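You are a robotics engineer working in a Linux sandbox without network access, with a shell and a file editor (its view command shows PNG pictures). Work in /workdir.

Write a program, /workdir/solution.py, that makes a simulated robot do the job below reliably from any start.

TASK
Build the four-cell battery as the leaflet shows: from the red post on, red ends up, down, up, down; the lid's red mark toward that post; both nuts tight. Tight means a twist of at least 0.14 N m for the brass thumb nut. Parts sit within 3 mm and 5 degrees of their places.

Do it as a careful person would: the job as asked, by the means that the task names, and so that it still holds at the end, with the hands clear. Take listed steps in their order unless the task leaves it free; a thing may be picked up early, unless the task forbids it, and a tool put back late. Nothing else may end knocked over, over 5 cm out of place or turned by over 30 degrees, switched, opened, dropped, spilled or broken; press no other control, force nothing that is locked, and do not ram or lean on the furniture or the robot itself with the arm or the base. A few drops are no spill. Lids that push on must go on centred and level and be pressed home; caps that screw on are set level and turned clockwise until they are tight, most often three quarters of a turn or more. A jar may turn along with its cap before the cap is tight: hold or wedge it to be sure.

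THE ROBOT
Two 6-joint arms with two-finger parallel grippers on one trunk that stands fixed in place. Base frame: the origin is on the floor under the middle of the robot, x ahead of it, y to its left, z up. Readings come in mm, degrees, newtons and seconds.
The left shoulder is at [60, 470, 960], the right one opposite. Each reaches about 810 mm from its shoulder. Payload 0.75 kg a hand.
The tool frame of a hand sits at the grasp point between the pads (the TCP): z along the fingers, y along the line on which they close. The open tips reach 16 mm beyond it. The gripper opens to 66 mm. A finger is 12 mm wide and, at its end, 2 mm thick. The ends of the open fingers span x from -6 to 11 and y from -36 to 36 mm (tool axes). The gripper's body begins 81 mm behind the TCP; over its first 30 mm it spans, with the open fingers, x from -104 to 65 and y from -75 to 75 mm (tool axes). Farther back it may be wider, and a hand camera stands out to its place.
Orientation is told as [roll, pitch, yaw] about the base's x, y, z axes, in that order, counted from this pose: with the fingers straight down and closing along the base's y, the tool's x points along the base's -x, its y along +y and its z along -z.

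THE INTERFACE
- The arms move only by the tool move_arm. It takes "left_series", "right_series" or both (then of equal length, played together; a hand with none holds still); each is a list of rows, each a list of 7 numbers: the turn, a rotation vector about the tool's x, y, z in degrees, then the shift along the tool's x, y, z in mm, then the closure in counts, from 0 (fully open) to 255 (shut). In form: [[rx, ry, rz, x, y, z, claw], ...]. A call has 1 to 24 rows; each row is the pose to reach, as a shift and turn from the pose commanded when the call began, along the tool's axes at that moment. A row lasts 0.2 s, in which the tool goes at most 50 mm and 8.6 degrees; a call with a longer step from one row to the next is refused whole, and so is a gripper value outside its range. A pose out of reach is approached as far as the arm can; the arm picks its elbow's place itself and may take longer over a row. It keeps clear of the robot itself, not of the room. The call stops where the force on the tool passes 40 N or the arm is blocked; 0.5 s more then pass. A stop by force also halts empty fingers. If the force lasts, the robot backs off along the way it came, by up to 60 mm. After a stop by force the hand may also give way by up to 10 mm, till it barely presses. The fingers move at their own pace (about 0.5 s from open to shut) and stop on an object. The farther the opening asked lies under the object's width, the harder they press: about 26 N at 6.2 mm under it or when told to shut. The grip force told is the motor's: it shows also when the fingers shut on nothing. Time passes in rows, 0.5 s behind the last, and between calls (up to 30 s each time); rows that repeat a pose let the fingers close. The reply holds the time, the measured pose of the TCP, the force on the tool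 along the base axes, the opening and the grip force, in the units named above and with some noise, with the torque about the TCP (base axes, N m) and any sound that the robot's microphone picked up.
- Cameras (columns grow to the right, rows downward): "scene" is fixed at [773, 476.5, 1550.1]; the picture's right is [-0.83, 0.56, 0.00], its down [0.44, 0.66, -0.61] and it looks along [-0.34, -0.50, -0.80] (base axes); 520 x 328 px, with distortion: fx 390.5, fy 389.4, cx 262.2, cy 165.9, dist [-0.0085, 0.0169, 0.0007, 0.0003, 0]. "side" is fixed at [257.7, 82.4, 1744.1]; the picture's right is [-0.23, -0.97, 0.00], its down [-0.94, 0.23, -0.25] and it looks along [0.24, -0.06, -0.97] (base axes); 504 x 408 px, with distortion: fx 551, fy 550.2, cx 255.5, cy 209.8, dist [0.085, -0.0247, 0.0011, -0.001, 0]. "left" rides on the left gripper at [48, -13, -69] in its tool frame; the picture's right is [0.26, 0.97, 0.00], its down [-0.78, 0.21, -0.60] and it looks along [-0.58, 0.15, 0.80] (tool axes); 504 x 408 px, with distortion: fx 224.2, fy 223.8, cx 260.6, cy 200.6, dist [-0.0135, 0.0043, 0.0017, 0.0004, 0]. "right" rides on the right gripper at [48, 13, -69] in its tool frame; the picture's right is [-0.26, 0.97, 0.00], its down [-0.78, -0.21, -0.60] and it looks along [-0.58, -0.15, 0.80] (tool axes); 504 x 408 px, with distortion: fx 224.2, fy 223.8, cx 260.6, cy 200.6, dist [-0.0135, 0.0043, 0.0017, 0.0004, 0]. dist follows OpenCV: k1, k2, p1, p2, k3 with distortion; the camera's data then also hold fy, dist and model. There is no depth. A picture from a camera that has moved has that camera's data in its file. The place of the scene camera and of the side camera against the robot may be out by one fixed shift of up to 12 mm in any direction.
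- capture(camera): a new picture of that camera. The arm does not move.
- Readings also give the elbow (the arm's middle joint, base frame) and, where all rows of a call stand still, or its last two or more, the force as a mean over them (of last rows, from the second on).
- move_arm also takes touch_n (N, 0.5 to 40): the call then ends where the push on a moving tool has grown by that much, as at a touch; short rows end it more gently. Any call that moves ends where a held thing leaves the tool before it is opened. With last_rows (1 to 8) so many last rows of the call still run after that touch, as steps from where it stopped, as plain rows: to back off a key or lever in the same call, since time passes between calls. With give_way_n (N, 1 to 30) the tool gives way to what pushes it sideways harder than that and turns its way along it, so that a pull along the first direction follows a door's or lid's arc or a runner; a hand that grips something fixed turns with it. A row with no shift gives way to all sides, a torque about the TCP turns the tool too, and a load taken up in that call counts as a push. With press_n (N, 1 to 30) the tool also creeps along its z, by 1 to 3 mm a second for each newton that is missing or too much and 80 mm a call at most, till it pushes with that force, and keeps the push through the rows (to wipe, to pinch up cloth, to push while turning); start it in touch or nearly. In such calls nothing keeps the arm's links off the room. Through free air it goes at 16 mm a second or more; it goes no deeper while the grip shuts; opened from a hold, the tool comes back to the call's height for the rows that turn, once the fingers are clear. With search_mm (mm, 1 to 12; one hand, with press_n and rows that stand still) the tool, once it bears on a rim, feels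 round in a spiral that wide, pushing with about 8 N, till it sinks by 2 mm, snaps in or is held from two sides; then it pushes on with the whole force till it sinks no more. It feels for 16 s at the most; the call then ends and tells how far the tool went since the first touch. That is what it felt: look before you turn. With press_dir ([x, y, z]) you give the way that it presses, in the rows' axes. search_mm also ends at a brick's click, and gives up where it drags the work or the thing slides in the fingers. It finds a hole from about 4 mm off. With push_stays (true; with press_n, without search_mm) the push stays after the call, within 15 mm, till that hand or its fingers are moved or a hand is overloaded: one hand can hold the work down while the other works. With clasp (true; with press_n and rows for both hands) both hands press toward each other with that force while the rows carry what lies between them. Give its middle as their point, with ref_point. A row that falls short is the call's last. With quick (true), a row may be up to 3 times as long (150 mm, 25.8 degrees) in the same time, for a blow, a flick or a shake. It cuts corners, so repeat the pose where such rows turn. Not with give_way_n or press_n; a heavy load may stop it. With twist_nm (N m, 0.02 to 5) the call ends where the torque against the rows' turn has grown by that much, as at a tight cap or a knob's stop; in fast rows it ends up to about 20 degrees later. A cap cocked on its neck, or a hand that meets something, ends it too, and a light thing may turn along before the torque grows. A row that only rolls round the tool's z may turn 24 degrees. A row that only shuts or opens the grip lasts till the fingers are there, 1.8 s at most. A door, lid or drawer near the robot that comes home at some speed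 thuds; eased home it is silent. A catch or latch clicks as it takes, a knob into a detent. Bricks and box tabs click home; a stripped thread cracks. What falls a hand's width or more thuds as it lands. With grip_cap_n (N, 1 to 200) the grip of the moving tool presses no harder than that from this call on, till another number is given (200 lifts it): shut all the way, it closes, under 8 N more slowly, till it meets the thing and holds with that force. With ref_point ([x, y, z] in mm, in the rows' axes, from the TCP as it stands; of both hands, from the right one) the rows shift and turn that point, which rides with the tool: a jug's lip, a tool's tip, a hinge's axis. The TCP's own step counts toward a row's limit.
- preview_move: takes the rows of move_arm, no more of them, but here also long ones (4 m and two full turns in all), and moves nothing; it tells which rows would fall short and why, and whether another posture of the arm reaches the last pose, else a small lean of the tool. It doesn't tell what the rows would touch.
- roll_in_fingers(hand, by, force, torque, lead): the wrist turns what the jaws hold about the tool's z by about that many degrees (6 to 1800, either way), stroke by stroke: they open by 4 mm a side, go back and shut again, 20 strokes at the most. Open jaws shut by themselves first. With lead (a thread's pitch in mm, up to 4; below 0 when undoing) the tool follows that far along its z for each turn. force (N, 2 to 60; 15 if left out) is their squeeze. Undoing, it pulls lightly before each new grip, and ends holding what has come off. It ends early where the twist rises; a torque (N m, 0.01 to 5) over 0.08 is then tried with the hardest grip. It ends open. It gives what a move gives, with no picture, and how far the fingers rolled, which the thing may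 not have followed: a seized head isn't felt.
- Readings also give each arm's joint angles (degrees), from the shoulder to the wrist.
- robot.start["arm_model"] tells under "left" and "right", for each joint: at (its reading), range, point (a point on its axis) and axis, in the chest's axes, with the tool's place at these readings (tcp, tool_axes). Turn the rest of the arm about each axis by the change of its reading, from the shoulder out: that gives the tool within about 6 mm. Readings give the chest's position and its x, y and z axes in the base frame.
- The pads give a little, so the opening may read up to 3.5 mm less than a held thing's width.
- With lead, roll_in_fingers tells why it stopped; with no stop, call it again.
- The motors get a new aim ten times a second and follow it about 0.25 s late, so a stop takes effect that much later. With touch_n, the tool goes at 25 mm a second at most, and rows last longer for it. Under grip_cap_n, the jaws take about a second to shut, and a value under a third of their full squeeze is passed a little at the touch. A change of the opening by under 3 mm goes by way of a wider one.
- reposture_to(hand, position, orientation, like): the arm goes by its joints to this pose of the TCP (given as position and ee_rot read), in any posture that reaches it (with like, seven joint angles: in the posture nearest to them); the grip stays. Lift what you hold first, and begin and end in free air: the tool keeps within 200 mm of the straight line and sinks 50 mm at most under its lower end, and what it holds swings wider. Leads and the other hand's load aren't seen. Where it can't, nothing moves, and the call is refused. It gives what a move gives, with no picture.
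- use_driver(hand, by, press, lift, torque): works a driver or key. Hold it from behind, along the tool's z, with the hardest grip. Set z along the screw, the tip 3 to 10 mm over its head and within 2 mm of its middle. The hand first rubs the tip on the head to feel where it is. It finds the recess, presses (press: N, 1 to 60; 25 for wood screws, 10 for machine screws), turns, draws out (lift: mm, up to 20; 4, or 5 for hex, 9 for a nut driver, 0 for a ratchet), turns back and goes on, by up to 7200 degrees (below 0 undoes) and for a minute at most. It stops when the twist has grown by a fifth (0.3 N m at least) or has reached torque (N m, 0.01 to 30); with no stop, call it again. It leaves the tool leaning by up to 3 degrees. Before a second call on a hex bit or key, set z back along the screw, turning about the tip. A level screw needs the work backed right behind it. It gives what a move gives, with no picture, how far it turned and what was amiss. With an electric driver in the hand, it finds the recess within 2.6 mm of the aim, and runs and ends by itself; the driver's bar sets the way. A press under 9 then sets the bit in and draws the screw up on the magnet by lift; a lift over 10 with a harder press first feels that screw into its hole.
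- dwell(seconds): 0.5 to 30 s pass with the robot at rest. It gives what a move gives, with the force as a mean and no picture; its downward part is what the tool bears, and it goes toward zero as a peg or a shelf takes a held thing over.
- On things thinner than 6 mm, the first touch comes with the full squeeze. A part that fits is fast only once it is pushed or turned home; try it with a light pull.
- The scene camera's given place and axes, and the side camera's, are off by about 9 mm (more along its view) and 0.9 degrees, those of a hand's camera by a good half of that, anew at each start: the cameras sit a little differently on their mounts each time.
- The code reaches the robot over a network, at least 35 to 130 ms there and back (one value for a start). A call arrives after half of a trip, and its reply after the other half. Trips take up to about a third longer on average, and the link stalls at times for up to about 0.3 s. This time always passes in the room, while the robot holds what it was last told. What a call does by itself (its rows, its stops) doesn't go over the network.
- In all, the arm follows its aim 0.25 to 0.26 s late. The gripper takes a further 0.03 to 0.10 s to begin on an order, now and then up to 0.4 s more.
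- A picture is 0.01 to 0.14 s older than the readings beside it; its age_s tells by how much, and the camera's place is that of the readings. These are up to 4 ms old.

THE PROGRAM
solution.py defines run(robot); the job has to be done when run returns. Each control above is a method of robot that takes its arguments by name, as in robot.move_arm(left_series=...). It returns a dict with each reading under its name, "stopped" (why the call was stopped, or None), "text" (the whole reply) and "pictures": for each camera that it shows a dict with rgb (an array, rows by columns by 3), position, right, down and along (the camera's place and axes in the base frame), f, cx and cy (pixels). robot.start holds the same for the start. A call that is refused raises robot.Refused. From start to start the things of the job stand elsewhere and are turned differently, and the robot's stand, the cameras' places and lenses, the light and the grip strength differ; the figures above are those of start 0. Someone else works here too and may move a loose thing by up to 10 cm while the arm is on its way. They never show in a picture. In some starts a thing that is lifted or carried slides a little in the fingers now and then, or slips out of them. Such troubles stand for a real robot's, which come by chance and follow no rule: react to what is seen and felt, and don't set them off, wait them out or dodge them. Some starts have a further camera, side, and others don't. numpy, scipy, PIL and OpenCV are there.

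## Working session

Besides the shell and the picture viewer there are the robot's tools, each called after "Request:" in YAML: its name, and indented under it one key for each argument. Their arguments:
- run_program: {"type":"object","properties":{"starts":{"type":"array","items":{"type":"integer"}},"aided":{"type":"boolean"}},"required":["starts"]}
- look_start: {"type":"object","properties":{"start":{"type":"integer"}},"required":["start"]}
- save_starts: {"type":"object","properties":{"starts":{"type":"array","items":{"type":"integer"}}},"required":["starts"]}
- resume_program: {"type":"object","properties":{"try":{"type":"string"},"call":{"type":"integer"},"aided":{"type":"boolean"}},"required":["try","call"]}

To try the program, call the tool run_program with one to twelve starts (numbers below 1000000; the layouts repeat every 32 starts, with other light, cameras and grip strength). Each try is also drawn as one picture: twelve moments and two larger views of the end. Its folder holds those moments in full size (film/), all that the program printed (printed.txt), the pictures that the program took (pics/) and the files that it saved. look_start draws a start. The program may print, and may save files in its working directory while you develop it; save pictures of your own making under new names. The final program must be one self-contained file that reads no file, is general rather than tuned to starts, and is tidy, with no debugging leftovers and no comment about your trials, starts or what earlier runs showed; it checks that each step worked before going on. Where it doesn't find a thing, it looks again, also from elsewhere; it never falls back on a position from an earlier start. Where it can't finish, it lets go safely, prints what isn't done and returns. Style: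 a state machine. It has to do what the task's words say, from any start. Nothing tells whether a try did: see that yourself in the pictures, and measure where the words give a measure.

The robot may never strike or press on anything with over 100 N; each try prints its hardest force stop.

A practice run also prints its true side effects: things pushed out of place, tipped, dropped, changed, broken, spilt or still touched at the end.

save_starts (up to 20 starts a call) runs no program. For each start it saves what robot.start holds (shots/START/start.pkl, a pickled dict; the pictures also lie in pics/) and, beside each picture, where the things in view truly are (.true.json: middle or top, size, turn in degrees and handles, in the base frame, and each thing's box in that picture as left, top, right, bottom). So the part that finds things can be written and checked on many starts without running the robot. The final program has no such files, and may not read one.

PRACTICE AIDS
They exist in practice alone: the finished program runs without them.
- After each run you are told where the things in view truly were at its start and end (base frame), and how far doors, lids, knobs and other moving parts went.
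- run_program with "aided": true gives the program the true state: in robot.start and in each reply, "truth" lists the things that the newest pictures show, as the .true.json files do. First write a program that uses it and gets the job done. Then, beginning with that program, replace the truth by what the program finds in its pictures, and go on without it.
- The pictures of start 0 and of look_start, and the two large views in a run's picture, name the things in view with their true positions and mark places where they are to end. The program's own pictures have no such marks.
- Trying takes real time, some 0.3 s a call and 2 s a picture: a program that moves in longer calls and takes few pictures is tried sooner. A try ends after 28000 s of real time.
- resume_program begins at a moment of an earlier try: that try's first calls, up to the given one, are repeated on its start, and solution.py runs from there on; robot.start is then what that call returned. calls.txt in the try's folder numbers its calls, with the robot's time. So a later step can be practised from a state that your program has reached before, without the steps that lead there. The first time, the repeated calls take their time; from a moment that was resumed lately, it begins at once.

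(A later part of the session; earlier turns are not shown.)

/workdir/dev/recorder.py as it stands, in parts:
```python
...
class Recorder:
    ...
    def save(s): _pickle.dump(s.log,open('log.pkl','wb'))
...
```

Request:
run_program:
  starts: [212,213,214,215,216,217,218,219,220]

```text
start 212: the program ran to its end; ended at 1728 s after 709 calls; force stops 0; side effects: none; picture: runs/044_start212/film.png
truly, at the start (base frame, mm): teal cell middle [440.0, 150.0, 769.0], turned 0.0 degrees; teal cell middle [440.0, 45.0, 769.0], turned 0.0 degrees; teal cell middle [500.0, 150.0, 769.0], turned 0.0 degrees; teal cell middle [500.0, 45.0, 769.0], turned 0.0 degrees; white spacer middle [458.0, -343.0, 763.0], turned -85.0 degrees; grey contact lid middle [510.0, -275.0, 774.0], turned -90.0 degrees; brass thumb nut middle [367.0, 33.0, 757.0], turned 58.0 degrees; brass thumb nut middle [393.0, -92.0, 758.0], turned 153.0 degrees; cell holder middle [485.0, -90.0, 807.0], turned -90.0 degrees; cream pack board middle [475.0, -90.0, 758.0], turned -90.0 degrees; roll stick middle [495.0, 302.0, 816.0], turned to -0.0 degrees (shut -25.0, open 25.0); transmitter power button middle [495.0, 350.0, 792.0], slid to -0.0 (shut 0.0, open 2.0); cell leaflet middle [655.0, -60.0, 883.0], turned -90.0 degrees; radio transmitter middle [517.0, 350.0, 771.0], turned -90.0 degrees; throttle stick middle [483.0, 398.0, 813.0], turned to -25.0 degrees (shut -25.0, open 25.0)
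truly, at the end (base frame, mm): teal cell middle [485.0, -126.0, 799.0], turned 177.0 degrees; teal cell middle [485.0, -77.0, 799.0], turned -99.0 degrees; teal cell middle [485.0, -101.0, 799.0], turned 178.0 degrees; teal cell middle [485.0, -53.0, 799.0], turned -16.0 degrees; white spacer middle [485.0, -89.0, 823.0], turned -90.0 degrees; grey contact lid middle [485.0, -89.0, 842.0], turned -90.0 degrees; brass thumb nut middle [485.0, -150.0, 849.0], turned -118.0 degrees; brass thumb nut middle [486.0, -28.0, 849.0], turned 40.0 degrees; roll stick middle [495.0, 302.0, 816.0], turned to -0.0 degrees (shut -25.0, open 25.0); throttle stick middle [483.0, 398.0, 813.0], turned to -25.0 degrees (shut -25.0, open 25.0); transmitter power button middle [495.0, 350.0, 792.0], slid to -0.0 (shut 0.0, open 2.0); radio transmitter middle [517.0, 350.0, 771.0], turned -90.0 degrees; cell holder middle [485.0, -89.0, 807.0], turned -90.0 degrees; cream pack board middle [475.0, -90.0, 758.0], turned -90.0 degrees; tare button middle [682.0, 375.0, 772.0], slid to -0.0 (shut 0.0, open 2.0); cell leaflet middle [655.0, -60.0, 883.0], turned -90.0 degrees
truly, parts that move: roll stick turns from -25 (shut) to 25 (open) degrees: -0 at the start, -0 to -0 on the way, -0 at the end; transmitter power button slides from 0 (shut) to 2 (open) mm: -0 at the start, -0 to -0 on the way, -0 at the end; throttle stick turns from -25 (shut) to 25 (open) degrees: -25 at the start, -25 to -25 on the way, -25 at the end; tare button slides from 0 (shut) to 2 (open) mm: -0 at the start, -0 to -0 on the way, -0 at the end; top parts cabinet drawer slides from 0 (shut) to 315 (open) mm: 0 at the start, 0 to 0 on the way, 0 at the end; arming switch turns from -25 (shut) to 25 (open)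 degrees: -25 at the start, -25 to -25 on the way, -25 at the end; second parts cabinet drawer slides from 0 (shut) to 315 (open) mm: 0 at the start, 0 to 0 on the way, 0 at the end; pliers handle turns from 0 (shut) to 35 (open) degrees: 0 at the start, 0 to 0 on the way, 0 at the end
The battery is built and both nuts are tight.

start 213: the program ran to its end; ended at 1854 s after 738 calls; force stops 0; side effects: none; picture: runs/044_start213/film.png
truly, at the start (base frame, mm): teal cell middle [490.0, 250.0, 769.0], turned 0.0 degrees; teal cell middle [490.0, 145.0, 769.0], turned 0.0 degrees; teal cell middle [550.0, 250.0, 769.0], turned 0.0 degrees; teal cell middle [550.0, 145.0, 769.0], turned 0.0 degrees; white spacer middle [511.0, -257.0, 763.0], turned 91.0 degrees; grey contact lid middle [446.0, -247.0, 770.0], turned 94.0 degrees; brass thumb nut middle [422.0, -128.0, 757.0], turned -179.0 degrees; brass thumb nut middle [587.0, -268.0, 766.0], turned 14.0 degrees; cell holder middle [535.0, 10.0, 807.0], turned -90.0 degrees; cream pack board middle [525.0, 10.0, 758.0], turned -90.0 degrees; cell leaflet middle [705.0, 40.0, 883.0], turned -90.0 degrees; radio transmitter middle [568.0, 450.0, 771.0], turned -90.0 degrees
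truly, at the end (base frame, mm): teal cell middle [534.0, -28.0, 799.0], turned 172.0 degrees; teal cell middle [534.0, 22.0, 799.0], turned -179.0 degrees; teal cell middle [534.0, -3.0, 799.0], turned 1.0 degrees; teal cell middle [533.0, 45.0, 799.0], turned -22.0 degrees; white spacer middle [533.0, 9.0, 823.0], turned 90.0 degrees; grey contact lid middle [534.0, 9.0, 842.0], turned -90.0 degrees; brass thumb nut middle [534.0, 70.0, 849.0], turned -148.0 degrees; brass thumb nut middle [533.0, -52.0, 849.0], turned -38.0 degrees; radio transmitter middle [568.0, 450.0, 771.0], turned -90.0 degrees; arming switch middle [600.0, 518.0, 806.0], turned to -25.0 degrees (shut -25.0, open 25.0); cell holder middle [534.0, 9.0, 807.0], turned -90.0 degrees; cream pack board middle [524.0, 9.0, 758.0], turned -90.0 degrees
truly, parts that move: arming switch turns from -25 (shut) to 25 (open) degrees: -25 at the start, -25 to -25 on the way, -25 at the end; motor bell turns from 0 (shut) to 360 (open) degrees: 0 at the start, 0 to 0 on the way, 0 at the end; roll stick turns from -25 (shut) to 25 (open) degrees: -0 at the start, -0 to -0 on the way, -0 at the end; tare button slides from 0 (shut) to 2 (open) mm: -0 at the start, -0 to -0 on the way, -0 at the end; top parts cabinet drawer slides from 0 (shut) to 315 (open) mm: 0 at the start, 0 to 0 on the way, 0 at the end; pliers handle turns from 0 (shut) to 35 (open) degrees: 0 at the start, 0 to 0 on the way, 0 at the end; transmitter power button slides from 0 (shut) to 2 (open) mm: -0 at the start, -0 to -0 on the way, -0 at the end; throttle stick turns from -25 (shut) to 25 (open) degrees: -25 at the start, -25 to -25 on the way, -25 at the end
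take: the nut is not where it was seen
The battery is built and both nuts are tight.

start 214: the program ran to its end; ended at 1734 s after 697 calls; force stops 0; side effects: none; picture: runs/044_start214/film.png
truly, at the start (base frame, mm): teal cell middle [390.0, 250.0, 769.0], turned 0.0 degrees; teal cell middle [390.0, 145.0, 769.0], turned 0.0 degrees; teal cell middle [450.0, 250.0, 769.0], turned 0.0 degrees; teal cell middle [450.0, 145.0, 769.0], turned 0.0 degrees; white spacer middle [385.0, -259.0, 763.0], turned -70.0 degrees; grey contact lid middle [460.0, -175.0, 774.0], turned -90.0 degrees; brass thumb nut middle [336.0, 159.0, 760.0], turned 97.0 degrees; brass thumb nut middle [374.0, 28.0, 766.0], turned -13.0 degrees; roll stick middle [445.0, 402.0, 816.0], turned to -0.0 degrees (shut -25.0, open 25.0); cell holder middle [435.0, 10.0, 807.0], turned -90.0 degrees; transmitter power button middle [445.0, 450.0, 792.0], slid to -0.0 (shut 0.0, open 2.0); throttle stick middle [433.0, 498.0, 813.0], turned to -25.0 degrees (shut -25.0, open 25.0); cream pack board middle [425.0, 10.0, 758.0], turned -90.0 degrees; radio transmitter middle [468.0, 450.0, 771.0], turned -90.0 degrees; arming switch middle [500.0, 518.0, 806.0], turned to -25.0 degrees (shut -25.0, open 25.0); cell leaflet middle [605.0, 40.0, 883.0], turned -90.0 degrees
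truly, at the end (base frame, mm): teal cell middle [435.0, -28.0, 799.0], turned 28.0 degrees; teal cell middle [435.0, 22.0, 799.0], turned -7.0 degrees; teal cell middle [435.0, -3.0, 799.0], turned -90.0 degrees; teal cell middle [435.0, 46.0, 799.0], turned -112.0 degrees; white spacer middle [434.0, 9.0, 823.0], turned 90.0 degrees; grey contact lid middle [434.0, 10.0, 842.0], turned -90.0 degrees; brass thumb nut middle [434.0, -52.0, 849.0], turned -135.0 degrees; brass thumb nut middle [434.0, 70.0, 849.0], turned -105.0 degrees; roll stick middle [445.0, 402.0, 816.0], turned to -0.0 degrees (shut -25.0, open 25.0); transmitter power button middle [445.0, 450.0, 792.0], slid to -0.0 (shut 0.0, open 2.0); radio transmitter middle [468.0, 450.0, 771.0], turned -90.0 degrees; arming switch middle [500.0, 518.0, 806.0], turned to -25.0 degrees (shut -25.0, open 25.0); cell holder middle [434.0, 9.0, 807.0], turned -90.0 degrees; cream pack board middle [425.0, 10.0, 758.0], turned -90.0 degrees; cell leaflet middle [605.0, 40.0, 883.0], turned -90.0 degrees; tare button middle [632.0, 475.0, 772.0], slid to -0.0 (shut 0.0, open 2.0)
truly, parts that move: roll stick turns from -25 (shut) to 25 (open) degrees: -0 at the start, -0 to -0 on the way, -0 at the end; transmitter power button slides from 0 (shut) to 2 (open) mm: -0 at the start, -0 to -0 on the way, -0 at the end; throttle stick turns from -25 (shut) to 25 (open) degrees: -25 at the start, -25 to -25 on the way, -25 at the end; arming switch turns from -25 (shut) to 25 (open) degrees: -25 at the start, -25 to -25 on the way, -25 at the end; motor bell turns from 0 (shut) to 360 (open) degrees: 0 at the start, 0 to 0 on the way, 0 at the end; tare button slides from 0 (shut) to 2 (open) mm: -0 at the start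, -0 to -0 on the way, -0 at the end; top parts cabinet drawer slides from 0 (shut) to 315 (open) mm: 0 at the start, 0 to 0 on the way, 0 at the end; pliers handle turns from 0 (shut) to 35 (open) degrees: 0 at the start, 0 to 0 on the way, 0 at the end
inspect: the lid is not where it was seen
The battery is built and both nuts are tight.

start 215: the program ran to its end; ended at 1754 s after 656 calls; force stops 0; side effects: none; picture: runs/044_start215/film.png
truly, at the start (base frame, mm): teal cell middle [440.0, 250.0, 769.0], turned 0.0 degrees; teal cell middle [440.0, 145.0, 769.0], turned 0.0 degrees; teal cell middle [500.0, 250.0, 769.0], turned 0.0 degrees; teal cell middle [500.0, 145.0, 769.0], turned 0.0 degrees; white spacer middle [413.0, -175.0, 763.0], turned -94.0 degrees; grey contact lid middle [510.0, -175.0, 774.0], turned -90.0 degrees; brass thumb nut middle [432.0, 46.0, 766.0], turned 83.0 degrees; brass thumb nut middle [389.0, -69.0, 757.0], turned -176.0 degrees; cell holder middle [485.0, 10.0, 807.0], turned -90.0 degrees; cream pack board middle [475.0, 10.0, 758.0], turned -90.0 degrees; roll stick middle [495.0, 402.0, 816.0], turned to -0.0 degrees (shut -25.0, open 25.0); transmitter power button middle [495.0, 450.0, 792.0], slid to -0.0 (shut 0.0, open 2.0); radio transmitter middle [517.0, 450.0, 771.0], turned -90.0 degrees; throttle stick middle [483.0, 498.0, 813.0], turned to -25.0 degrees (shut -25.0, open 25.0); cell leaflet middle [665.0, 128.0, 883.0], turned -89.0 degrees; arming switch middle [550.0, 519.0, 806.0], turned to -25.0 degrees (shut -25.0, open 25.0)
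truly, at the end (base frame, mm): teal cell middle [484.0, -27.0, 799.0], turned -178.0 degrees; teal cell middle [484.0, 22.0, 799.0], turned 165.0 degrees; teal cell middle [484.0, -2.0, 799.0], turned -89.0 degrees; teal cell middle [484.0, 46.0, 799.0], turned -21.0 degrees; white spacer middle [484.0, 9.0, 823.0], turned 90.0 degrees; grey contact lid middle [484.0, 9.0, 842.0], turned -90.0 degrees; brass thumb nut middle [484.0, 70.0, 849.0], turned 6.0 degrees; brass thumb nut middle [484.0, -52.0, 849.0], turned 157.0 degrees; roll stick middle [495.0, 402.0, 816.0], turned to -0.0 degrees (shut -25.0, open 25.0); transmitter power button middle [495.0, 450.0, 792.0], slid to -0.0 (shut 0.0, open 2.0); throttle stick middle [483.0, 498.0, 813.0], turned to -25.0 degrees (shut -25.0, open 25.0); radio transmitter middle [517.0, 450.0, 771.0], turned -90.0 degrees; arming switch middle [550.0, 519.0, 806.0], turned to -25.0 degrees (shut -25.0, open 25.0); cell holder middle [484.0, 9.0, 807.0], turned -90.0 degrees; cell leaflet middle [665.0, 128.0, 883.0], turned -89.0 degrees; cream pack board middle [474.0, 10.0, 758.0], turned -90.0 degrees
truly, parts that move: roll stick turns from -25 (shut) to 25 (open) degrees: -0 at the start, -0 to -0 on the way, -0 at the end; transmitter power button slides from 0 (shut) to 2 (open) mm: -0 at the start, -0 to -0 on the way, -0 at the end; throttle stick turns from -25 (shut) to 25 (open) degrees: -25 at the start, -25 to -25 on the way, -25 at the end; arming switch turns from -25 (shut) to 25 (open) degrees: -25 at the start, -25 to -25 on the way, -25 at the end; motor bell turns from 0 (shut) to 360 (open) degrees: 0 at the start, 0 to 0 on the way, 0 at the end; pliers handle turns from 0 (shut) to 35 (open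) degrees: 0 at the start, 0 to 0 on the way, 0 at the end; top parts cabinet drawer slides from 0 (shut) to 315 (open) mm: 0 at the start, 0 to 0 on the way, 0 at the end; tare button slides from 0 (shut) to 2 (open) mm: -0 at the start, -0 to -0 on the way, -0 at the end
The battery is built and both nuts are tight.

start 216: the program ran to its end; ended at 1755 s after 673 calls; force stops 0; side effects: none; picture: runs/044_start216/film.png
truly, at the start (base frame, mm): teal cell middle [440.0, 250.0, 769.0], turned 0.0 degrees; teal cell middle [440.0, 145.0, 769.0], turned 0.0 degrees; teal cell middle [500.0, 250.0, 769.0], turned 0.0 degrees; teal cell middle [500.0, 145.0, 769.0], turned 0.0 degrees; white spacer middle [440.0, -175.0, 763.0], turned -90.0 degrees; grey contact lid middle [510.0, -175.0, 774.0], turned -90.0 degrees; brass thumb nut middle [389.0, 223.0, 757.0], turned -160.0 degrees; brass thumb nut middle [388.0, -99.0, 757.0], turned 41.0 degrees; roll stick middle [495.0, 402.0, 816.0], turned to -0.0 degrees (shut -25.0, open 25.0); transmitter power button middle [495.0, 450.0, 792.0], slid to -0.0 (shut 0.0, open 2.0); throttle stick middle [483.0, 498.0, 813.0], turned to -25.0 degrees (shut -25.0, open 25.0); radio transmitter middle [517.0, 450.0, 771.0], turned -90.0 degrees; cell holder middle [485.0, 10.0, 807.0], turned -90.0 degrees; cream pack board middle [475.0, 10.0, 758.0], turned -90.0 degrees; arming switch middle [550.0, 519.0, 806.0], turned to -25.0 degrees (shut -25.0, open 25.0); tare button middle [682.0, 475.0, 772.0], slid to -0.0 (shut 0.0, open 2.0)
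truly, at the end (base frame, mm): teal cell middle [485.0, -27.0, 799.0], turned -180.0 degrees; teal cell middle [485.0, 22.0, 799.0], turned 164.0 degrees; teal cell middle [485.0, -3.0, 799.0], turned -91.0 degrees; teal cell middle [484.0, 46.0, 799.0], turned -22.0 degrees; white spacer middle [484.0, 10.0, 823.0], turned -90.0 degrees; grey contact lid middle [484.0, 9.0, 842.0], turned -90.0 degrees; brass thumb nut middle [484.0, 70.0, 849.0], turned 109.0 degrees; brass thumb nut middle [484.0, -52.0, 849.0], turned 35.0 degrees; roll stick middle [495.0, 402.0, 816.0], turned to -0.0 degrees (shut -25.0, open 25.0); transmitter power button middle [495.0, 450.0, 792.0], slid to -0.0 (shut 0.0, open 2.0); radio transmitter middle [517.0, 450.0, 771.0], turned -90.0 degrees; arming switch middle [550.0, 519.0, 806.0], turned to -25.0 degrees (shut -25.0, open 25.0); cell holder middle [484.0, 9.0, 807.0], turned -90.0 degrees; cream pack board middle [475.0, 10.0, 758.0], turned -90.0 degrees; cell leaflet middle [665.0, 116.0, 883.0], turned -89.0 degrees
truly, parts that move: roll stick turns from -25 (shut) to 25 (open) degrees: -0 at the start, -0 to -0 on the way, -0 at the end; transmitter power button slides from 0 (shut) to 2 (open) mm: -0 at the start, -0 to -0 on the way, -0 at the end; throttle stick turns from -25 (shut) to 25 (open) degrees: -25 at the start, -25 to -25 on the way, -25 at the end; arming switch turns from -25 (shut) to 25 (open) degrees: -25 at the start, -25 to -25 on the way, -25 at the end; tare button slides from 0 (shut) to 2 (open) mm: -0 at the start, -0 to -0 on the way, -0 at the end; motor bell turns from 0 (shut) to 360 (open) degrees: 0 at the start, 0 to 0 on the way, 0 at the end; pliers handle turns from 0 (shut) to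 35 (open) degrees: 0 at the start, 0 to 0 on the way, 0 at the end; top parts cabinet drawer slides from 0 (shut) to 315 (open) mm: 0 at the start, 0 to 0 on the way, 0 at the end
The battery is built and both nuts are tight.

start 217: the program ran to its end; ended at 2018 s after 814 calls; force stops 0; side effects: none; picture: runs/044_start217/film.png
truly, at the start (base frame, mm): teal cell middle [540.0, 200.0, 769.0], turned 0.0 degrees; teal cell middle [540.0, 95.0, 769.0], turned 0.0 degrees; teal cell middle [600.0, 200.0, 769.0], turned 0.0 degrees; teal cell middle [600.0, 95.0, 769.0], turned 0.0 degrees; white spacer middle [540.0, -225.0, 763.0], turned -90.0 degrees; grey contact lid middle [609.0, -240.0, 774.0], turned -86.0 degrees; brass thumb nut middle [476.0, 65.0, 757.0], turned -122.0 degrees; brass thumb nut middle [489.0, -286.0, 757.0], turned -147.0 degrees; cell holder middle [585.0, -40.0, 807.0], turned -90.0 degrees; cream pack board middle [575.0, -40.0, 758.0], turned -90.0 degrees; cell leaflet middle [755.0, -10.0, 883.0], turned -90.0 degrees; roll stick middle [595.0, 352.0, 816.0], turned to -0.0 degrees (shut -25.0, open 25.0); transmitter power button middle [595.0, 400.0, 792.0], slid to -0.0 (shut 0.0, open 2.0); radio transmitter middle [618.0, 400.0, 771.0], turned -90.0 degrees; throttle stick middle [583.0, 448.0, 813.0], turned to -25.0 degrees (shut -25.0, open 25.0)
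truly, at the end (base frame, mm): teal cell middle [584.0, -77.0, 799.0], turned 178.0 degrees; teal cell middle [585.0, -28.0, 799.0], turned -115.0 degrees; teal cell middle [585.0, -53.0, 799.0], turned -2.0 degrees; teal cell middle [585.0, -4.0, 799.0], turned -9.0 degrees; white spacer middle [584.0, -40.0, 823.0], turned -90.0 degrees; grey contact lid middle [585.0, -40.0, 842.0], turned -90.0 degrees; brass thumb nut middle [585.0, 21.0, 849.0], turned 162.0 degrees; brass thumb nut middle [584.0, -101.0, 849.0], turned -154.0 degrees; roll stick middle [595.0, 352.0, 816.0], turned to -0.0 degrees (shut -25.0, open 25.0); throttle stick middle [583.0, 448.0, 813.0], turned to -25.0 degrees (shut -25.0, open 25.0); transmitter power button middle [595.0, 400.0, 792.0], slid to -0.0 (shut 0.0, open 2.0); radio transmitter middle [618.0, 400.0, 771.0], turned -90.0 degrees; arming switch middle [650.0, 468.0, 806.0], turned to -25.0 degrees (shut -25.0, open 25.0); cell holder middle [585.0, -40.0, 807.0], turned -90.0 degrees; cream pack board middle [575.0, -40.0, 758.0], turned -90.0 degrees
truly, parts that move: roll stick turns from -25 (shut) to 25 (open) degrees: -0 at the start, -0 to -0 on the way, -0 at the end; transmitter power button slides from 0 (shut) to 2 (open) mm: -0 at the start, -0 to -0 on the way, -0 at the end; throttle stick turns from -25 (shut) to 25 (open) degrees: -25 at the start, -25 to -25 on the way, -25 at the end; arming switch turns from -25 (shut) to 25 (open) degrees: -25 at the start, -25 to -25 on the way, -25 at the end; motor bell turns from 0 (shut) to 360 (open) degrees: 0 at the start, 0 to 0 on the way, 0 at the end; tare button slides from 0 (shut) to 2 (open) mm: -0 at the start, -0 to -0 on the way, -0 at the end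; pliers handle turns from 0 (shut) to 35 (open) degrees: 0 at the start, 0 to 0 on the way, 0 at the end; top parts cabinet drawer slides from 0 (shut) to 315 (open) mm: 0 at the start, 0 to 0 on the way, 0 at the end
set_in: the right arm was stopped: stopped in row 10 (right hand): the held thing left the tool; the commanded pose is now the measured one
take: the nut is not where it was seen
The battery is built and both nuts are tight.

start 218: the program ran to its end; ended at 1675 s after 640 calls; force stops 0; side effects: none; picture: runs/044_start218/film.png
truly, at the start (base frame, mm): teal cell middle [390.0, 100.0, 769.0], turned 0.0 degrees; teal cell middle [390.0, -5.0, 769.0], turned 0.0 degrees; teal cell middle [450.0, 100.0, 769.0], turned 0.0 degrees; teal cell middle [450.0, -5.0, 769.0], turned 0.0 degrees; white spacer middle [390.0, -325.0, 763.0], turned -90.0 degrees; grey contact lid middle [474.0, -409.0, 770.0], turned 83.0 degrees; brass thumb nut middle [377.0, -145.0, 766.0], turned -111.0 degrees; brass thumb nut middle [322.0, -257.0, 757.0], turned -81.0 degrees; cell holder middle [435.0, -140.0, 807.0], turned -90.0 degrees; roll stick middle [445.0, 252.0, 816.0], turned to -0.0 degrees (shut -25.0, open 25.0); cream pack board middle [425.0, -140.0, 758.0], turned -90.0 degrees; cell leaflet middle [605.0, -110.0, 883.0], turned -90.0 degrees; transmitter power button middle [445.0, 300.0, 792.0], slid to -0.0 (shut 0.0, open 2.0); radio transmitter middle [468.0, 300.0, 771.0], turned -90.0 degrees; throttle stick middle [433.0, 348.0, 813.0], turned to -25.0 degrees (shut -25.0, open 25.0); red propeller nut middle [736.0, -330.0, 947.0], turned -90.0 degrees
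truly, at the end (base frame, mm): teal cell middle [435.0, -176.0, 799.0], turned -1.0 degrees; teal cell middle [435.0, -127.0, 799.0], turned -91.0 degrees; teal cell middle [436.0, -152.0, 799.0], turned 90.0 degrees; teal cell middle [436.0, -103.0, 799.0], turned -24.0 degrees; white spacer middle [435.0, -140.0, 823.0], turned -91.0 degrees; grey contact lid middle [435.0, -140.0, 842.0], turned -91.0 degrees; brass thumb nut middle [436.0, -79.0, 849.0], turned -75.0 degrees; brass thumb nut middle [435.0, -201.0, 849.0], turned -115.0 degrees; roll stick middle [445.0, 252.0, 816.0], turned to -0.0 degrees (shut -25.0, open 25.0); transmitter power button middle [445.0, 300.0, 792.0], slid to -0.0 (shut 0.0, open 2.0); radio transmitter middle [468.0, 300.0, 771.0], turned -90.0 degrees; cell holder middle [435.0, -140.0, 807.0], turned -91.0 degrees; cream pack board middle [425.0, -140.0, 758.0], turned -90.0 degrees; cell leaflet middle [605.0, -110.0, 883.0], turned -90.0 degrees; scale power button middle [632.0, 415.0, 772.0], slid to -0.0 (shut 0.0, open 2.0); red propeller nut middle [736.0, -330.0, 947.0], turned -90.0 degrees
truly, parts that move: roll stick turns from -25 (shut) to 25 (open) degrees: -0 at the start, -0 to -0 on the way, -0 at the end; transmitter power button slides from 0 (shut) to 2 (open) mm: -0 at the start, -0 to -0 on the way, -0 at the end; throttle stick turns from -25 (shut) to 25 (open) degrees: -25 at the start, -25 to -25 on the way, -25 at the end; scale power button slides from 0 (shut) to 2 (open) mm: -0 at the start, -0 to -0 on the way, -0 at the end; motor bell turns from 0 (shut) to 360 (open) degrees: 0 at the start, 0 to 0 on the way, 0 at the end; top parts cabinet drawer slides from 0 (shut) to 315 (open) mm: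 0 at the start, 0 to 0 on the way, 0 at the end; arming switch turns from -25 (shut) to 25 (open) degrees: -25 at the start, -25 to -25 on the way, -25 at the end; second parts cabinet drawer slides from 0 (shut) to 315 (open) mm: 0 at the start, 0 to 0 on the way, 0 at the end
take: the nut is not where it was seen
The battery is built and both nuts are tight.

start 219: the program ran to its end; ended at 1848 s after 694 calls; force stops 0; side effects: none; picture: runs/044_start219/film.png
truly, at the start (base frame, mm): teal cell middle [390.0, 150.0, 769.0], turned 0.0 degrees; teal cell middle [390.0, 45.0, 769.0], turned 0.0 degrees; teal cell middle [450.0, 150.0, 769.0], turned 0.0 degrees; teal cell middle [450.0, 45.0, 769.0], turned 0.0 degrees; white spacer middle [376.0, -327.0, 763.0], turned -93.0 degrees; grey contact lid middle [351.0, -164.0, 770.0], turned 109.0 degrees; brass thumb nut middle [352.0, -64.0, 766.0], turned 8.0 degrees; brass thumb nut middle [329.0, 20.0, 757.0], turned -106.0 degrees; roll stick middle [445.0, 302.0, 816.0], turned to -0.0 degrees (shut -25.0, open 25.0); cell holder middle [435.0, -90.0, 807.0], turned -90.0 degrees; cream pack board middle [425.0, -90.0, 758.0], turned -90.0 degrees; transmitter power button middle [445.0, 350.0, 792.0], slid to -0.0 (shut 0.0, open 2.0); radio transmitter middle [468.0, 350.0, 771.0], turned -90.0 degrees; cell leaflet middle [606.0, -45.0, 883.0], turned -90.0 degrees; throttle stick middle [433.0, 398.0, 813.0], turned to -25.0 degrees (shut -25.0, open 25.0)
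truly, at the end (base frame, mm): teal cell middle [435.0, -126.0, 799.0], turned 0.0 degrees; teal cell middle [436.0, -77.0, 799.0], turned -1.0 degrees; teal cell middle [435.0, -102.0, 799.0], turned 0.0 degrees; teal cell middle [435.0, -52.0, 799.0], turned -22.0 degrees; white spacer middle [435.0, -89.0, 823.0], turned -91.0 degrees; grey contact lid middle [435.0, -89.0, 842.0], turned -91.0 degrees; brass thumb nut middle [436.0, -28.0, 849.0], turned -35.0 degrees; brass thumb nut middle [435.0, -150.0, 849.0], turned -121.0 degrees; roll stick middle [445.0, 302.0, 816.0], turned to -0.0 degrees (shut -25.0, open 25.0); radio transmitter middle [468.0, 350.0, 771.0], turned -90.0 degrees; cell holder middle [435.0, -89.0, 807.0], turned -90.0 degrees; cream pack board middle [425.0, -90.0, 758.0], turned -90.0 degrees; cell leaflet middle [606.0, -45.0, 883.0], turned -90.0 degrees; red propeller nut middle [736.0, -280.0, 947.0], turned -90.0 degrees; motor bell middle [736.0, -280.0, 925.0], turned to 0.0 degrees (shut 0.0, open 360.0)
truly, parts that move: roll stick turns from -25 (shut) to 25 (open) degrees: -0 at the start, -0 to -0 on the way, -0 at the end; transmitter power button slides from 0 (shut) to 2 (open) mm: -0 at the start, -0 to -0 on the way, -0 at the end; throttle stick turns from -25 (shut) to 25 (open) degrees: -25 at the start, -25 to -25 on the way, -25 at the end; scale power button slides from 0 (shut) to 2 (open) mm: -0 at the start, -0 to -0 on the way, -0 at the end; motor bell turns from 0 (shut) to 360 (open) degrees: 0 at the start, 0 to 0 on the way, 0 at the end; tare button slides from 0 (shut) to 2 (open) mm: -0 at the start, -0 to -0 on the way, -0 at the end; pliers handle turns from 0 (shut) to 35 (open) degrees: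 0 at the start, 0 to 0 on the way, 0 at the end; arming switch turns from -25 (shut) to 25 (open) degrees: -25 at the start, -25 to -25 on the way, -25 at the end
inspect: the nut is not where it was seen
take: the nut is not where it was seen
inspect: the nut is not where it was seen
The battery is built and both nuts are tight.

start 220: the program ran to its end; ended at 1864 s after 721 calls; force stops 0; side effects: none; picture: runs/044_start220/film.png
truly, at the start (base frame, mm): teal cell middle [440.0, 250.0, 769.0], turned 0.0 degrees; teal cell middle [440.0, 145.0, 769.0], turned 0.0 degrees; teal cell middle [500.0, 250.0, 769.0], turned 0.0 degrees; teal cell middle [500.0, 145.0, 769.0], turned 0.0 degrees; white spacer middle [440.0, -175.0, 763.0], turned -90.0 degrees; grey contact lid middle [510.0, -175.0, 774.0], turned -90.0 degrees; brass thumb nut middle [388.0, 142.0, 760.0], turned -89.0 degrees; brass thumb nut middle [372.0, -205.0, 757.0], turned -41.0 degrees; cell holder middle [485.0, 10.0, 807.0], turned -90.0 degrees; cream pack board middle [475.0, 10.0, 758.0], turned -90.0 degrees; radio transmitter middle [517.0, 450.0, 771.0], turned -90.0 degrees; throttle stick middle [483.0, 498.0, 813.0], turned to -25.0 degrees (shut -25.0, open 25.0); cell leaflet middle [655.0, 40.0, 883.0], turned -90.0 degrees
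truly, at the end (base frame, mm): teal cell middle [484.0, -27.0, 799.0], turned 180.0 degrees; teal cell middle [484.0, 21.0, 799.0], turned -115.0 degrees; teal cell middle [484.0, -3.0, 799.0], turned -90.0 degrees; teal cell middle [484.0, 46.0, 799.0], turned -120.0 degrees; white spacer middle [484.0, 9.0, 823.0], turned -90.0 degrees; grey contact lid middle [484.0, 10.0, 842.0], turned -90.0 degrees; brass thumb nut middle [484.0, 70.0, 849.0], turned -52.0 degrees; brass thumb nut middle [484.0, -52.0, 849.0], turned -100.0 degrees; radio transmitter middle [517.0, 450.0, 771.0], turned -90.0 degrees; cell holder middle [484.0, 9.0, 807.0], turned -90.0 degrees; cream pack board middle [475.0, 10.0, 758.0], turned -90.0 degrees; cell leaflet middle [655.0, 40.0, 883.0], turned -90.0 degrees
truly, parts that move: throttle stick turns from -25 (shut) to 25 (open) degrees: -25 at the start, -25 to -25 on the way, -25 at the end; motor bell turns from 0 (shut) to 360 (open) degrees: 0 at the start, 0 to 0 on the way, 0 at the end; pliers handle turns from 0 (shut) to 35 (open) degrees: 0 at the start, 0 to 0 on the way, 0 at the end; arming switch turns from -25 (shut) to 25 (open) degrees: -25 at the start, -25 to -25 on the way, -25 at the end; roll stick turns from -25 (shut) to 25 (open) degrees: -0 at the start, -0 to -0 on the way, -0 at the end; transmitter power button slides from 0 (shut) to 2 (open) mm: -0 at the start, -0 to -0 on the way, -0 at the end; second parts cabinet drawer slides from 0 (shut) to 315 (open) mm: 0 at the start, 0 to 0 on the way, 0 at the end; scale pan slides from -1 (shut) to 4 (open) mm: 0.1 at the start, 0.1 to 0.1 on the way, 0.1 at the end
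take: what the left hand held has slipped
The battery is built and both nuts are tight.
```

```bash
cd /workdir && cmp solution.py /tmp/final044.py && echo SAME && python3 -c "import ast;ast.parse(open('solution.py').read());print('parses')" && wc solution.py && ls runs/044_start212 && ls runs/044_start212/film && grep -n "open(\|np.load\|imread\|imwrite\|truth\|pickle" solution.py | head -20
```

```text
SAME
parses
  2240  13618 110617 solution.py
calls.txt
film
film.png
pics
printed.txt
solution.py
00_0s.png
01_34s.png
02_96s.png
03_167s.png
04_243s.png
05_420s.png
06_583s.png
07_888s.png
08_1047s.png
09_1225s.png
10_1531s.png
11_1728s.png
```

```bash
cd /workdir && for s in 212 213 214 215 216 217 218 219 220; do echo "== $s"; tail -n 14 runs/044_start$s/printed.txt | cut -c1-200; ls runs/044_start$s/pics | grep png | wc -l; done; python3 -c "
from PIL import Image
import glob
for f in sorted(glob.glob('runs/044_start212/*.png')): print(f, Image.open(f).size)
"
```

```text
== 212
The battery is built and both nuts are tight.
129
== 213
take: the nut is not where it was seen
The battery is built and both nuts are tight.
130
== 214
inspect: the lid is not where it was seen
The battery is built and both nuts are tight.
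136
== 215
The battery is built and both nuts are tight.
130
== 216
The battery is built and both nuts are tight.
126
== 217
set_in: the right arm was stopped: stopped in row 10 (right hand): the held thing left the tool; the commanded pose is now the measured one
take: the nut is not where it was seen
The battery is built and both nuts are tight.
139
== 218
take: the nut is not where it was seen
The battery is built and both nuts are tight.
130
== 219
inspect: the nut is not where it was seen
take: the nut is not where it was seen
inspect: the nut is not where it was seen
The battery is built and both nuts are tight.
141
== 220
take: what the left hand held has slipped
The battery is built and both nuts are tight.
135
runs/044_start212/film.png (1280, 1000)
```

```bash
cd /workdir && python3 -c "
from PIL import Image, ImageDraw
ims=[]
for s in range(212,221):
    im=Image.open(f'runs/044_start{s}/film.png').convert('RGB')
    ims.append((s,im))
print(ims[0][1].size)
"

```

```text
(1280, 1000)
```

View /workdir/runs/044_start217/film.png

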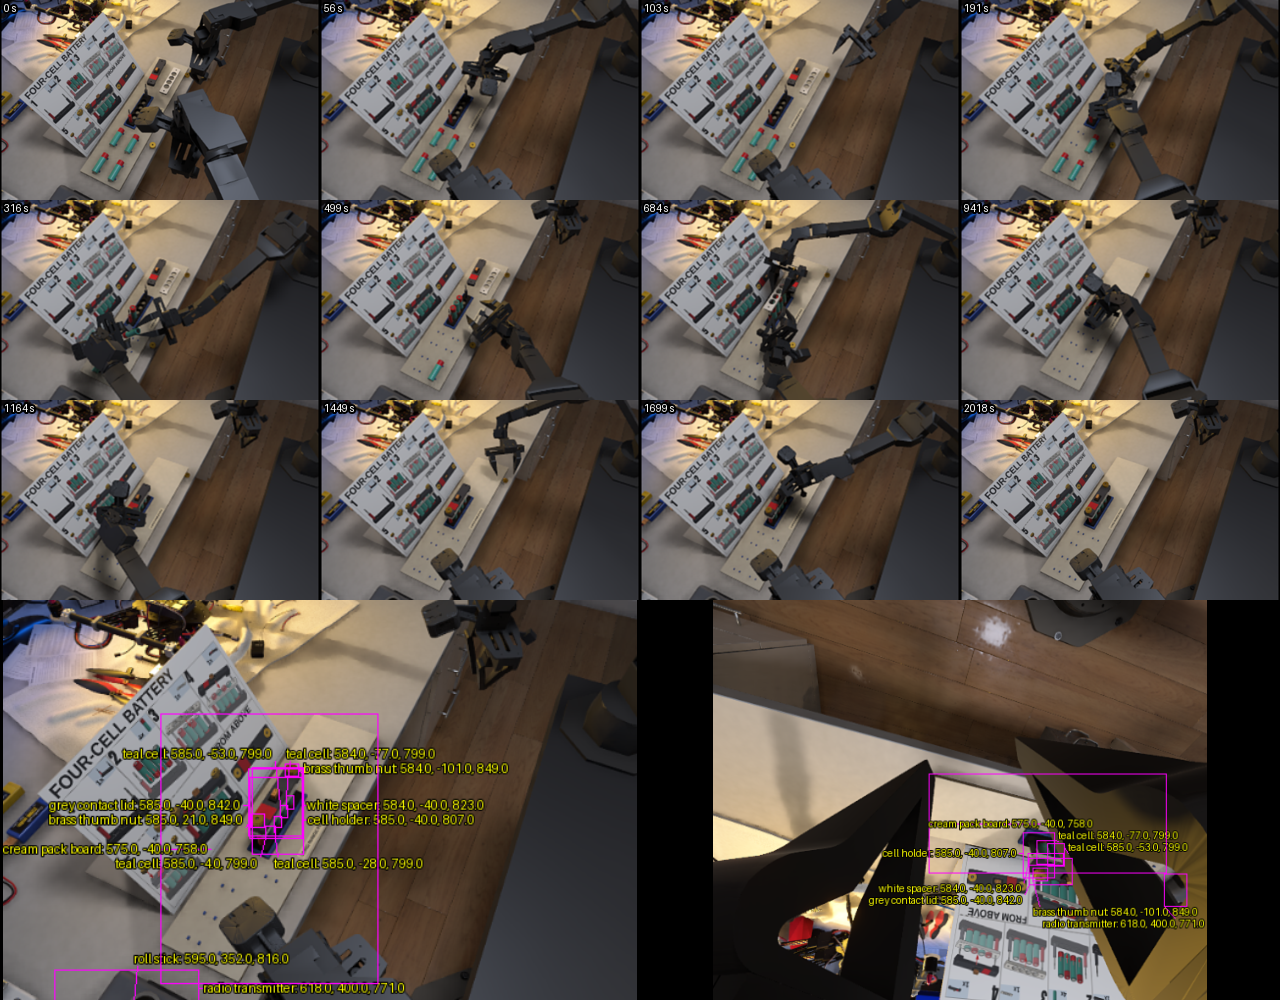

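```bash
cd /workdir && ls runs/044_start212/pics | tail -12; cat runs/044_start212/pics/$(ls runs/044_start212/pics | grep json | tail -1) | head -c 800; echo; tail -n 12 runs/044_start212/calls.txt | cut -c1-160; grep -n "^def \|^class \|^    def " solution.py | sed -n 1,400p | tail -60
```

```text
696_right.json
696_right.png
698_right.json
698_right.png
758_right.json
758_right.png
761_left.json
761_left.png
763_left.json
763_left.png
767_right.json
767_right.png
{"position": [331.8, -135.8, 878.5], "right": [-0.3098, 0.8812, -0.3572], "down": [-0.07, 0.3535, 0.9328], "along": [0.9482, 0.3139, -0.0478], "f": 224.2, "cx": 260.6, "cy": 200.6, "fy": 223.8, "dist": [-0.0135, 0.0043, 0.0017, 0.0004, 0], "model": "radial", "age_s": 0.018}
698 1700.2 s move_arm
699 1700.3 s capture
700 1704.7 s move_arm
701 1709.2 s move_arm
702 1709.3 s capture
703 1712.5 s move_arm
704 1712.6 s capture
705 1717.2 s move_arm
706 1718.4 s move_arm
707 1723.1 s move_arm
708 1723.2 s capture
709 1728.1 s move_arm
1559:    def successor(self, part):
1567:    def examine(self, part, views, seat):
1587:    def refind(self, part):
1600:    def follow_shift(self, part, view):
1612:    def refit(self, part, view, covariance, least=0.35):
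1620:    def refit_holder(self, view):
1630:    def measure(self, part, arms):
1642:    def check_grip(self, part):
1650:    def watch(self, arm, points, distance, elevation, aside=0.0, later=(), margin=24.0):
1679:def holding(arm, kind):
1683:def close_on(arm, part):
1691:def approach(work, arm, part, grip, gap=TAKE_GAP):
1705:def pick(work, arm, part, tool):
1714:def let_go(arm, part, gap):
1725:def hand_over(work, part, held_out, taken):
1737:def lay_down(work, part, course):
1753:def rub(part, middle, radius):
1765:def lower(part, goal, rest, engaged):
1769:    def height():
1790:def insert(work, part, seat, leave):
1823:class Stroke:
1828:    def __init__(self, arms, place, obstacles):
1852:    def tool(self, azimuth):
1855:    def azimuth(self):
1859:    def path(self, goal, step):
1863:    def regrip(self, skip=0.0):
1877:    def turn(self, degrees, step, **options):
1889:    def run_down(self):
1898:    def tighten(self):
1922:def patch(x, y, z=5.0):
1926:class Job:
1929:    def __init__(self, robot):
1936:    def run(self):
1948:    def seat(self):
1953:    def aside(self):
1957:    def seat_for(self, kind):
1960:    def pack_before(self, seat):
1965:    def shut_in(self):
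1978:    def chart(self, leeway):
1990:    def missing(self):
1995:    def miss(self, part, seat):
1998:    def sitting(self, part, seat):
2005:    def thread_left(self, seat):
2009:    def find_bench(self):
2025:    def calibrate(self):
2045:    def survey(self):
2064:    def inspect(self):
2086:    def take(self):
2101:    def carry(self):
2117:    def regrasp(self):
2122:    def set_in(self):
2133:    def book(self):
2142:    def proceed(self):
2151:    def screw_down(self):
2177:    def review(self):
2197:    def recover(self):
2220:    def give_up(self):
2226:    def clear(self):
2232:    def report(self):
2239:def run(robot):
```

```bash
cd /workdir && python3 -c "
from PIL import Image, ImageDraw
import glob
W,H=504,408
M=Image.new('RGB',(3*W,3*H))
for i,s in enumerate(range(212,221)):
    fs=sorted(glob.glob(f'runs/044_start{s}/pics/*.png'))
    fs=[f for f in fs if 'left' in f or 'right' in f]
    im=Image.open(fs[-1]).convert('RGB').resize((W,H))
    ImageDraw.Draw(im).text((5,5),f'{s} {fs[-1].split(\"/\")[-1]}',fill=(255,255,0))
    M.paste(im,((i%3)*W,(i//3)*H))
M.save('/tmp/end044.png')
"
```

```text
(no output)
```

View /tmp/end044.png

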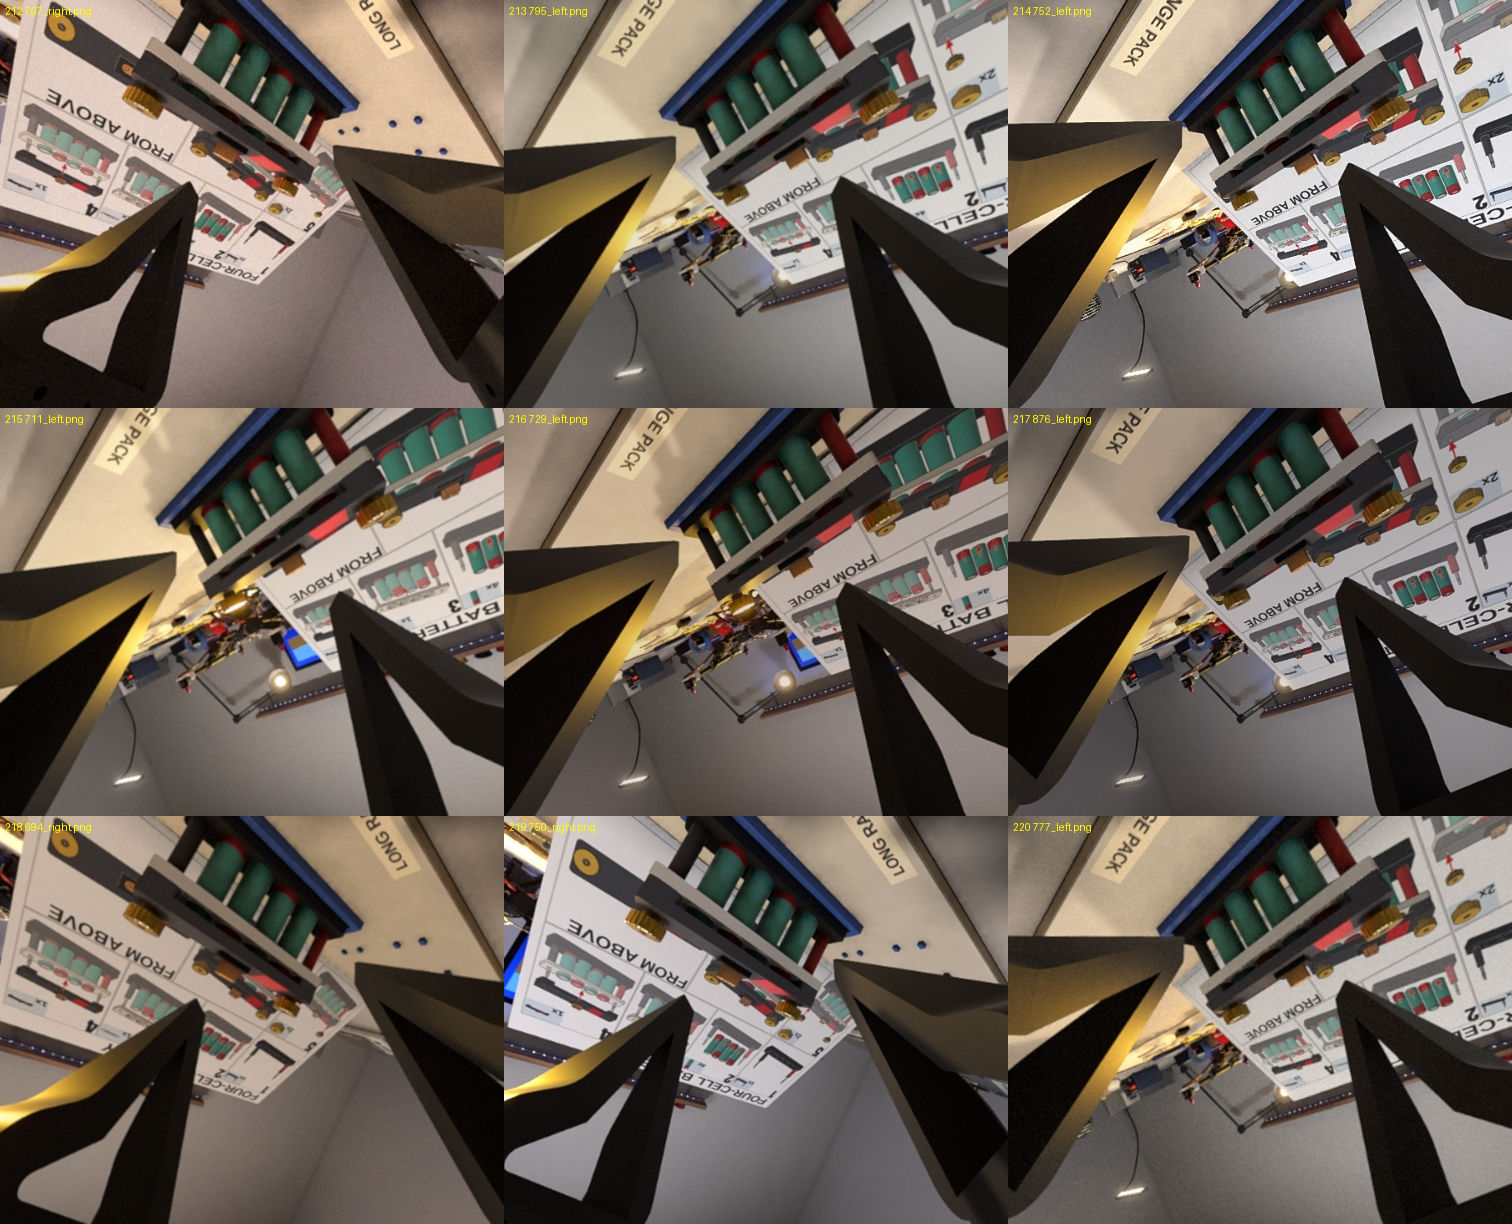

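```bash
cd /workdir && cmp solution.py runs/044_start220/solution.py && echo "same as the tried file"; sed -n 1895,1921p solution.py; for s in 211; do cat runs/040_start$s/printed.txt | cut -c1-200; done; grep -n "#" solution.py | grep -i "start [0-9]\|trial\|run [0-9]\|debug" | head
```

```text
same as the tried file
        self.place[2] = max(self.place[2] - NUT_PITCH * turned / 360, NUT_SEAT)
        return turned, stopped

    def tighten(self):
        """Twist the nut until the pads slip, and test it; tells whether it has stood the test's twist twice."""
        passed = 0
        for test in range(7):
            if test % 3 < 2:
                self.regrip()
                self.turn(35, 3.5)
            self.regrip(11.0 * (test % 3))
            passed += self.turn(40, 3.5, twist_nm=TEST_TWIST)[1]
            if passed == 2:
                return True
        return False


# ----------------------------------------------------------------------------
# The job: each state does a step, checks it, and names the state that follows.
# ----------------------------------------------------------------------------
ZONES = [((-125, 60), (80, 300)), ((-125, 60), (-300, -80)), ((-125, -20), (-110, 110)), ((0, 150), (-350, -200)),
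         ((30, 60), (-130, 130)), ((-125, -10), (-350, -170)), ((-125, -10), (150, 320))]
ASIDES = (0, 50, -50, 25, -25, 90, -90)
# Ever bolder ways to leave a part in its seat: the hand's least clearance, how far it opens, how far the part drops.
LEEWAYS = ((1.0, LEAVE_GAP, 0.0), (0.3, LEAVE_GAP, 5.0), (-1.0, 5.0, 5.0))


The battery is built and both nuts are tight.
```

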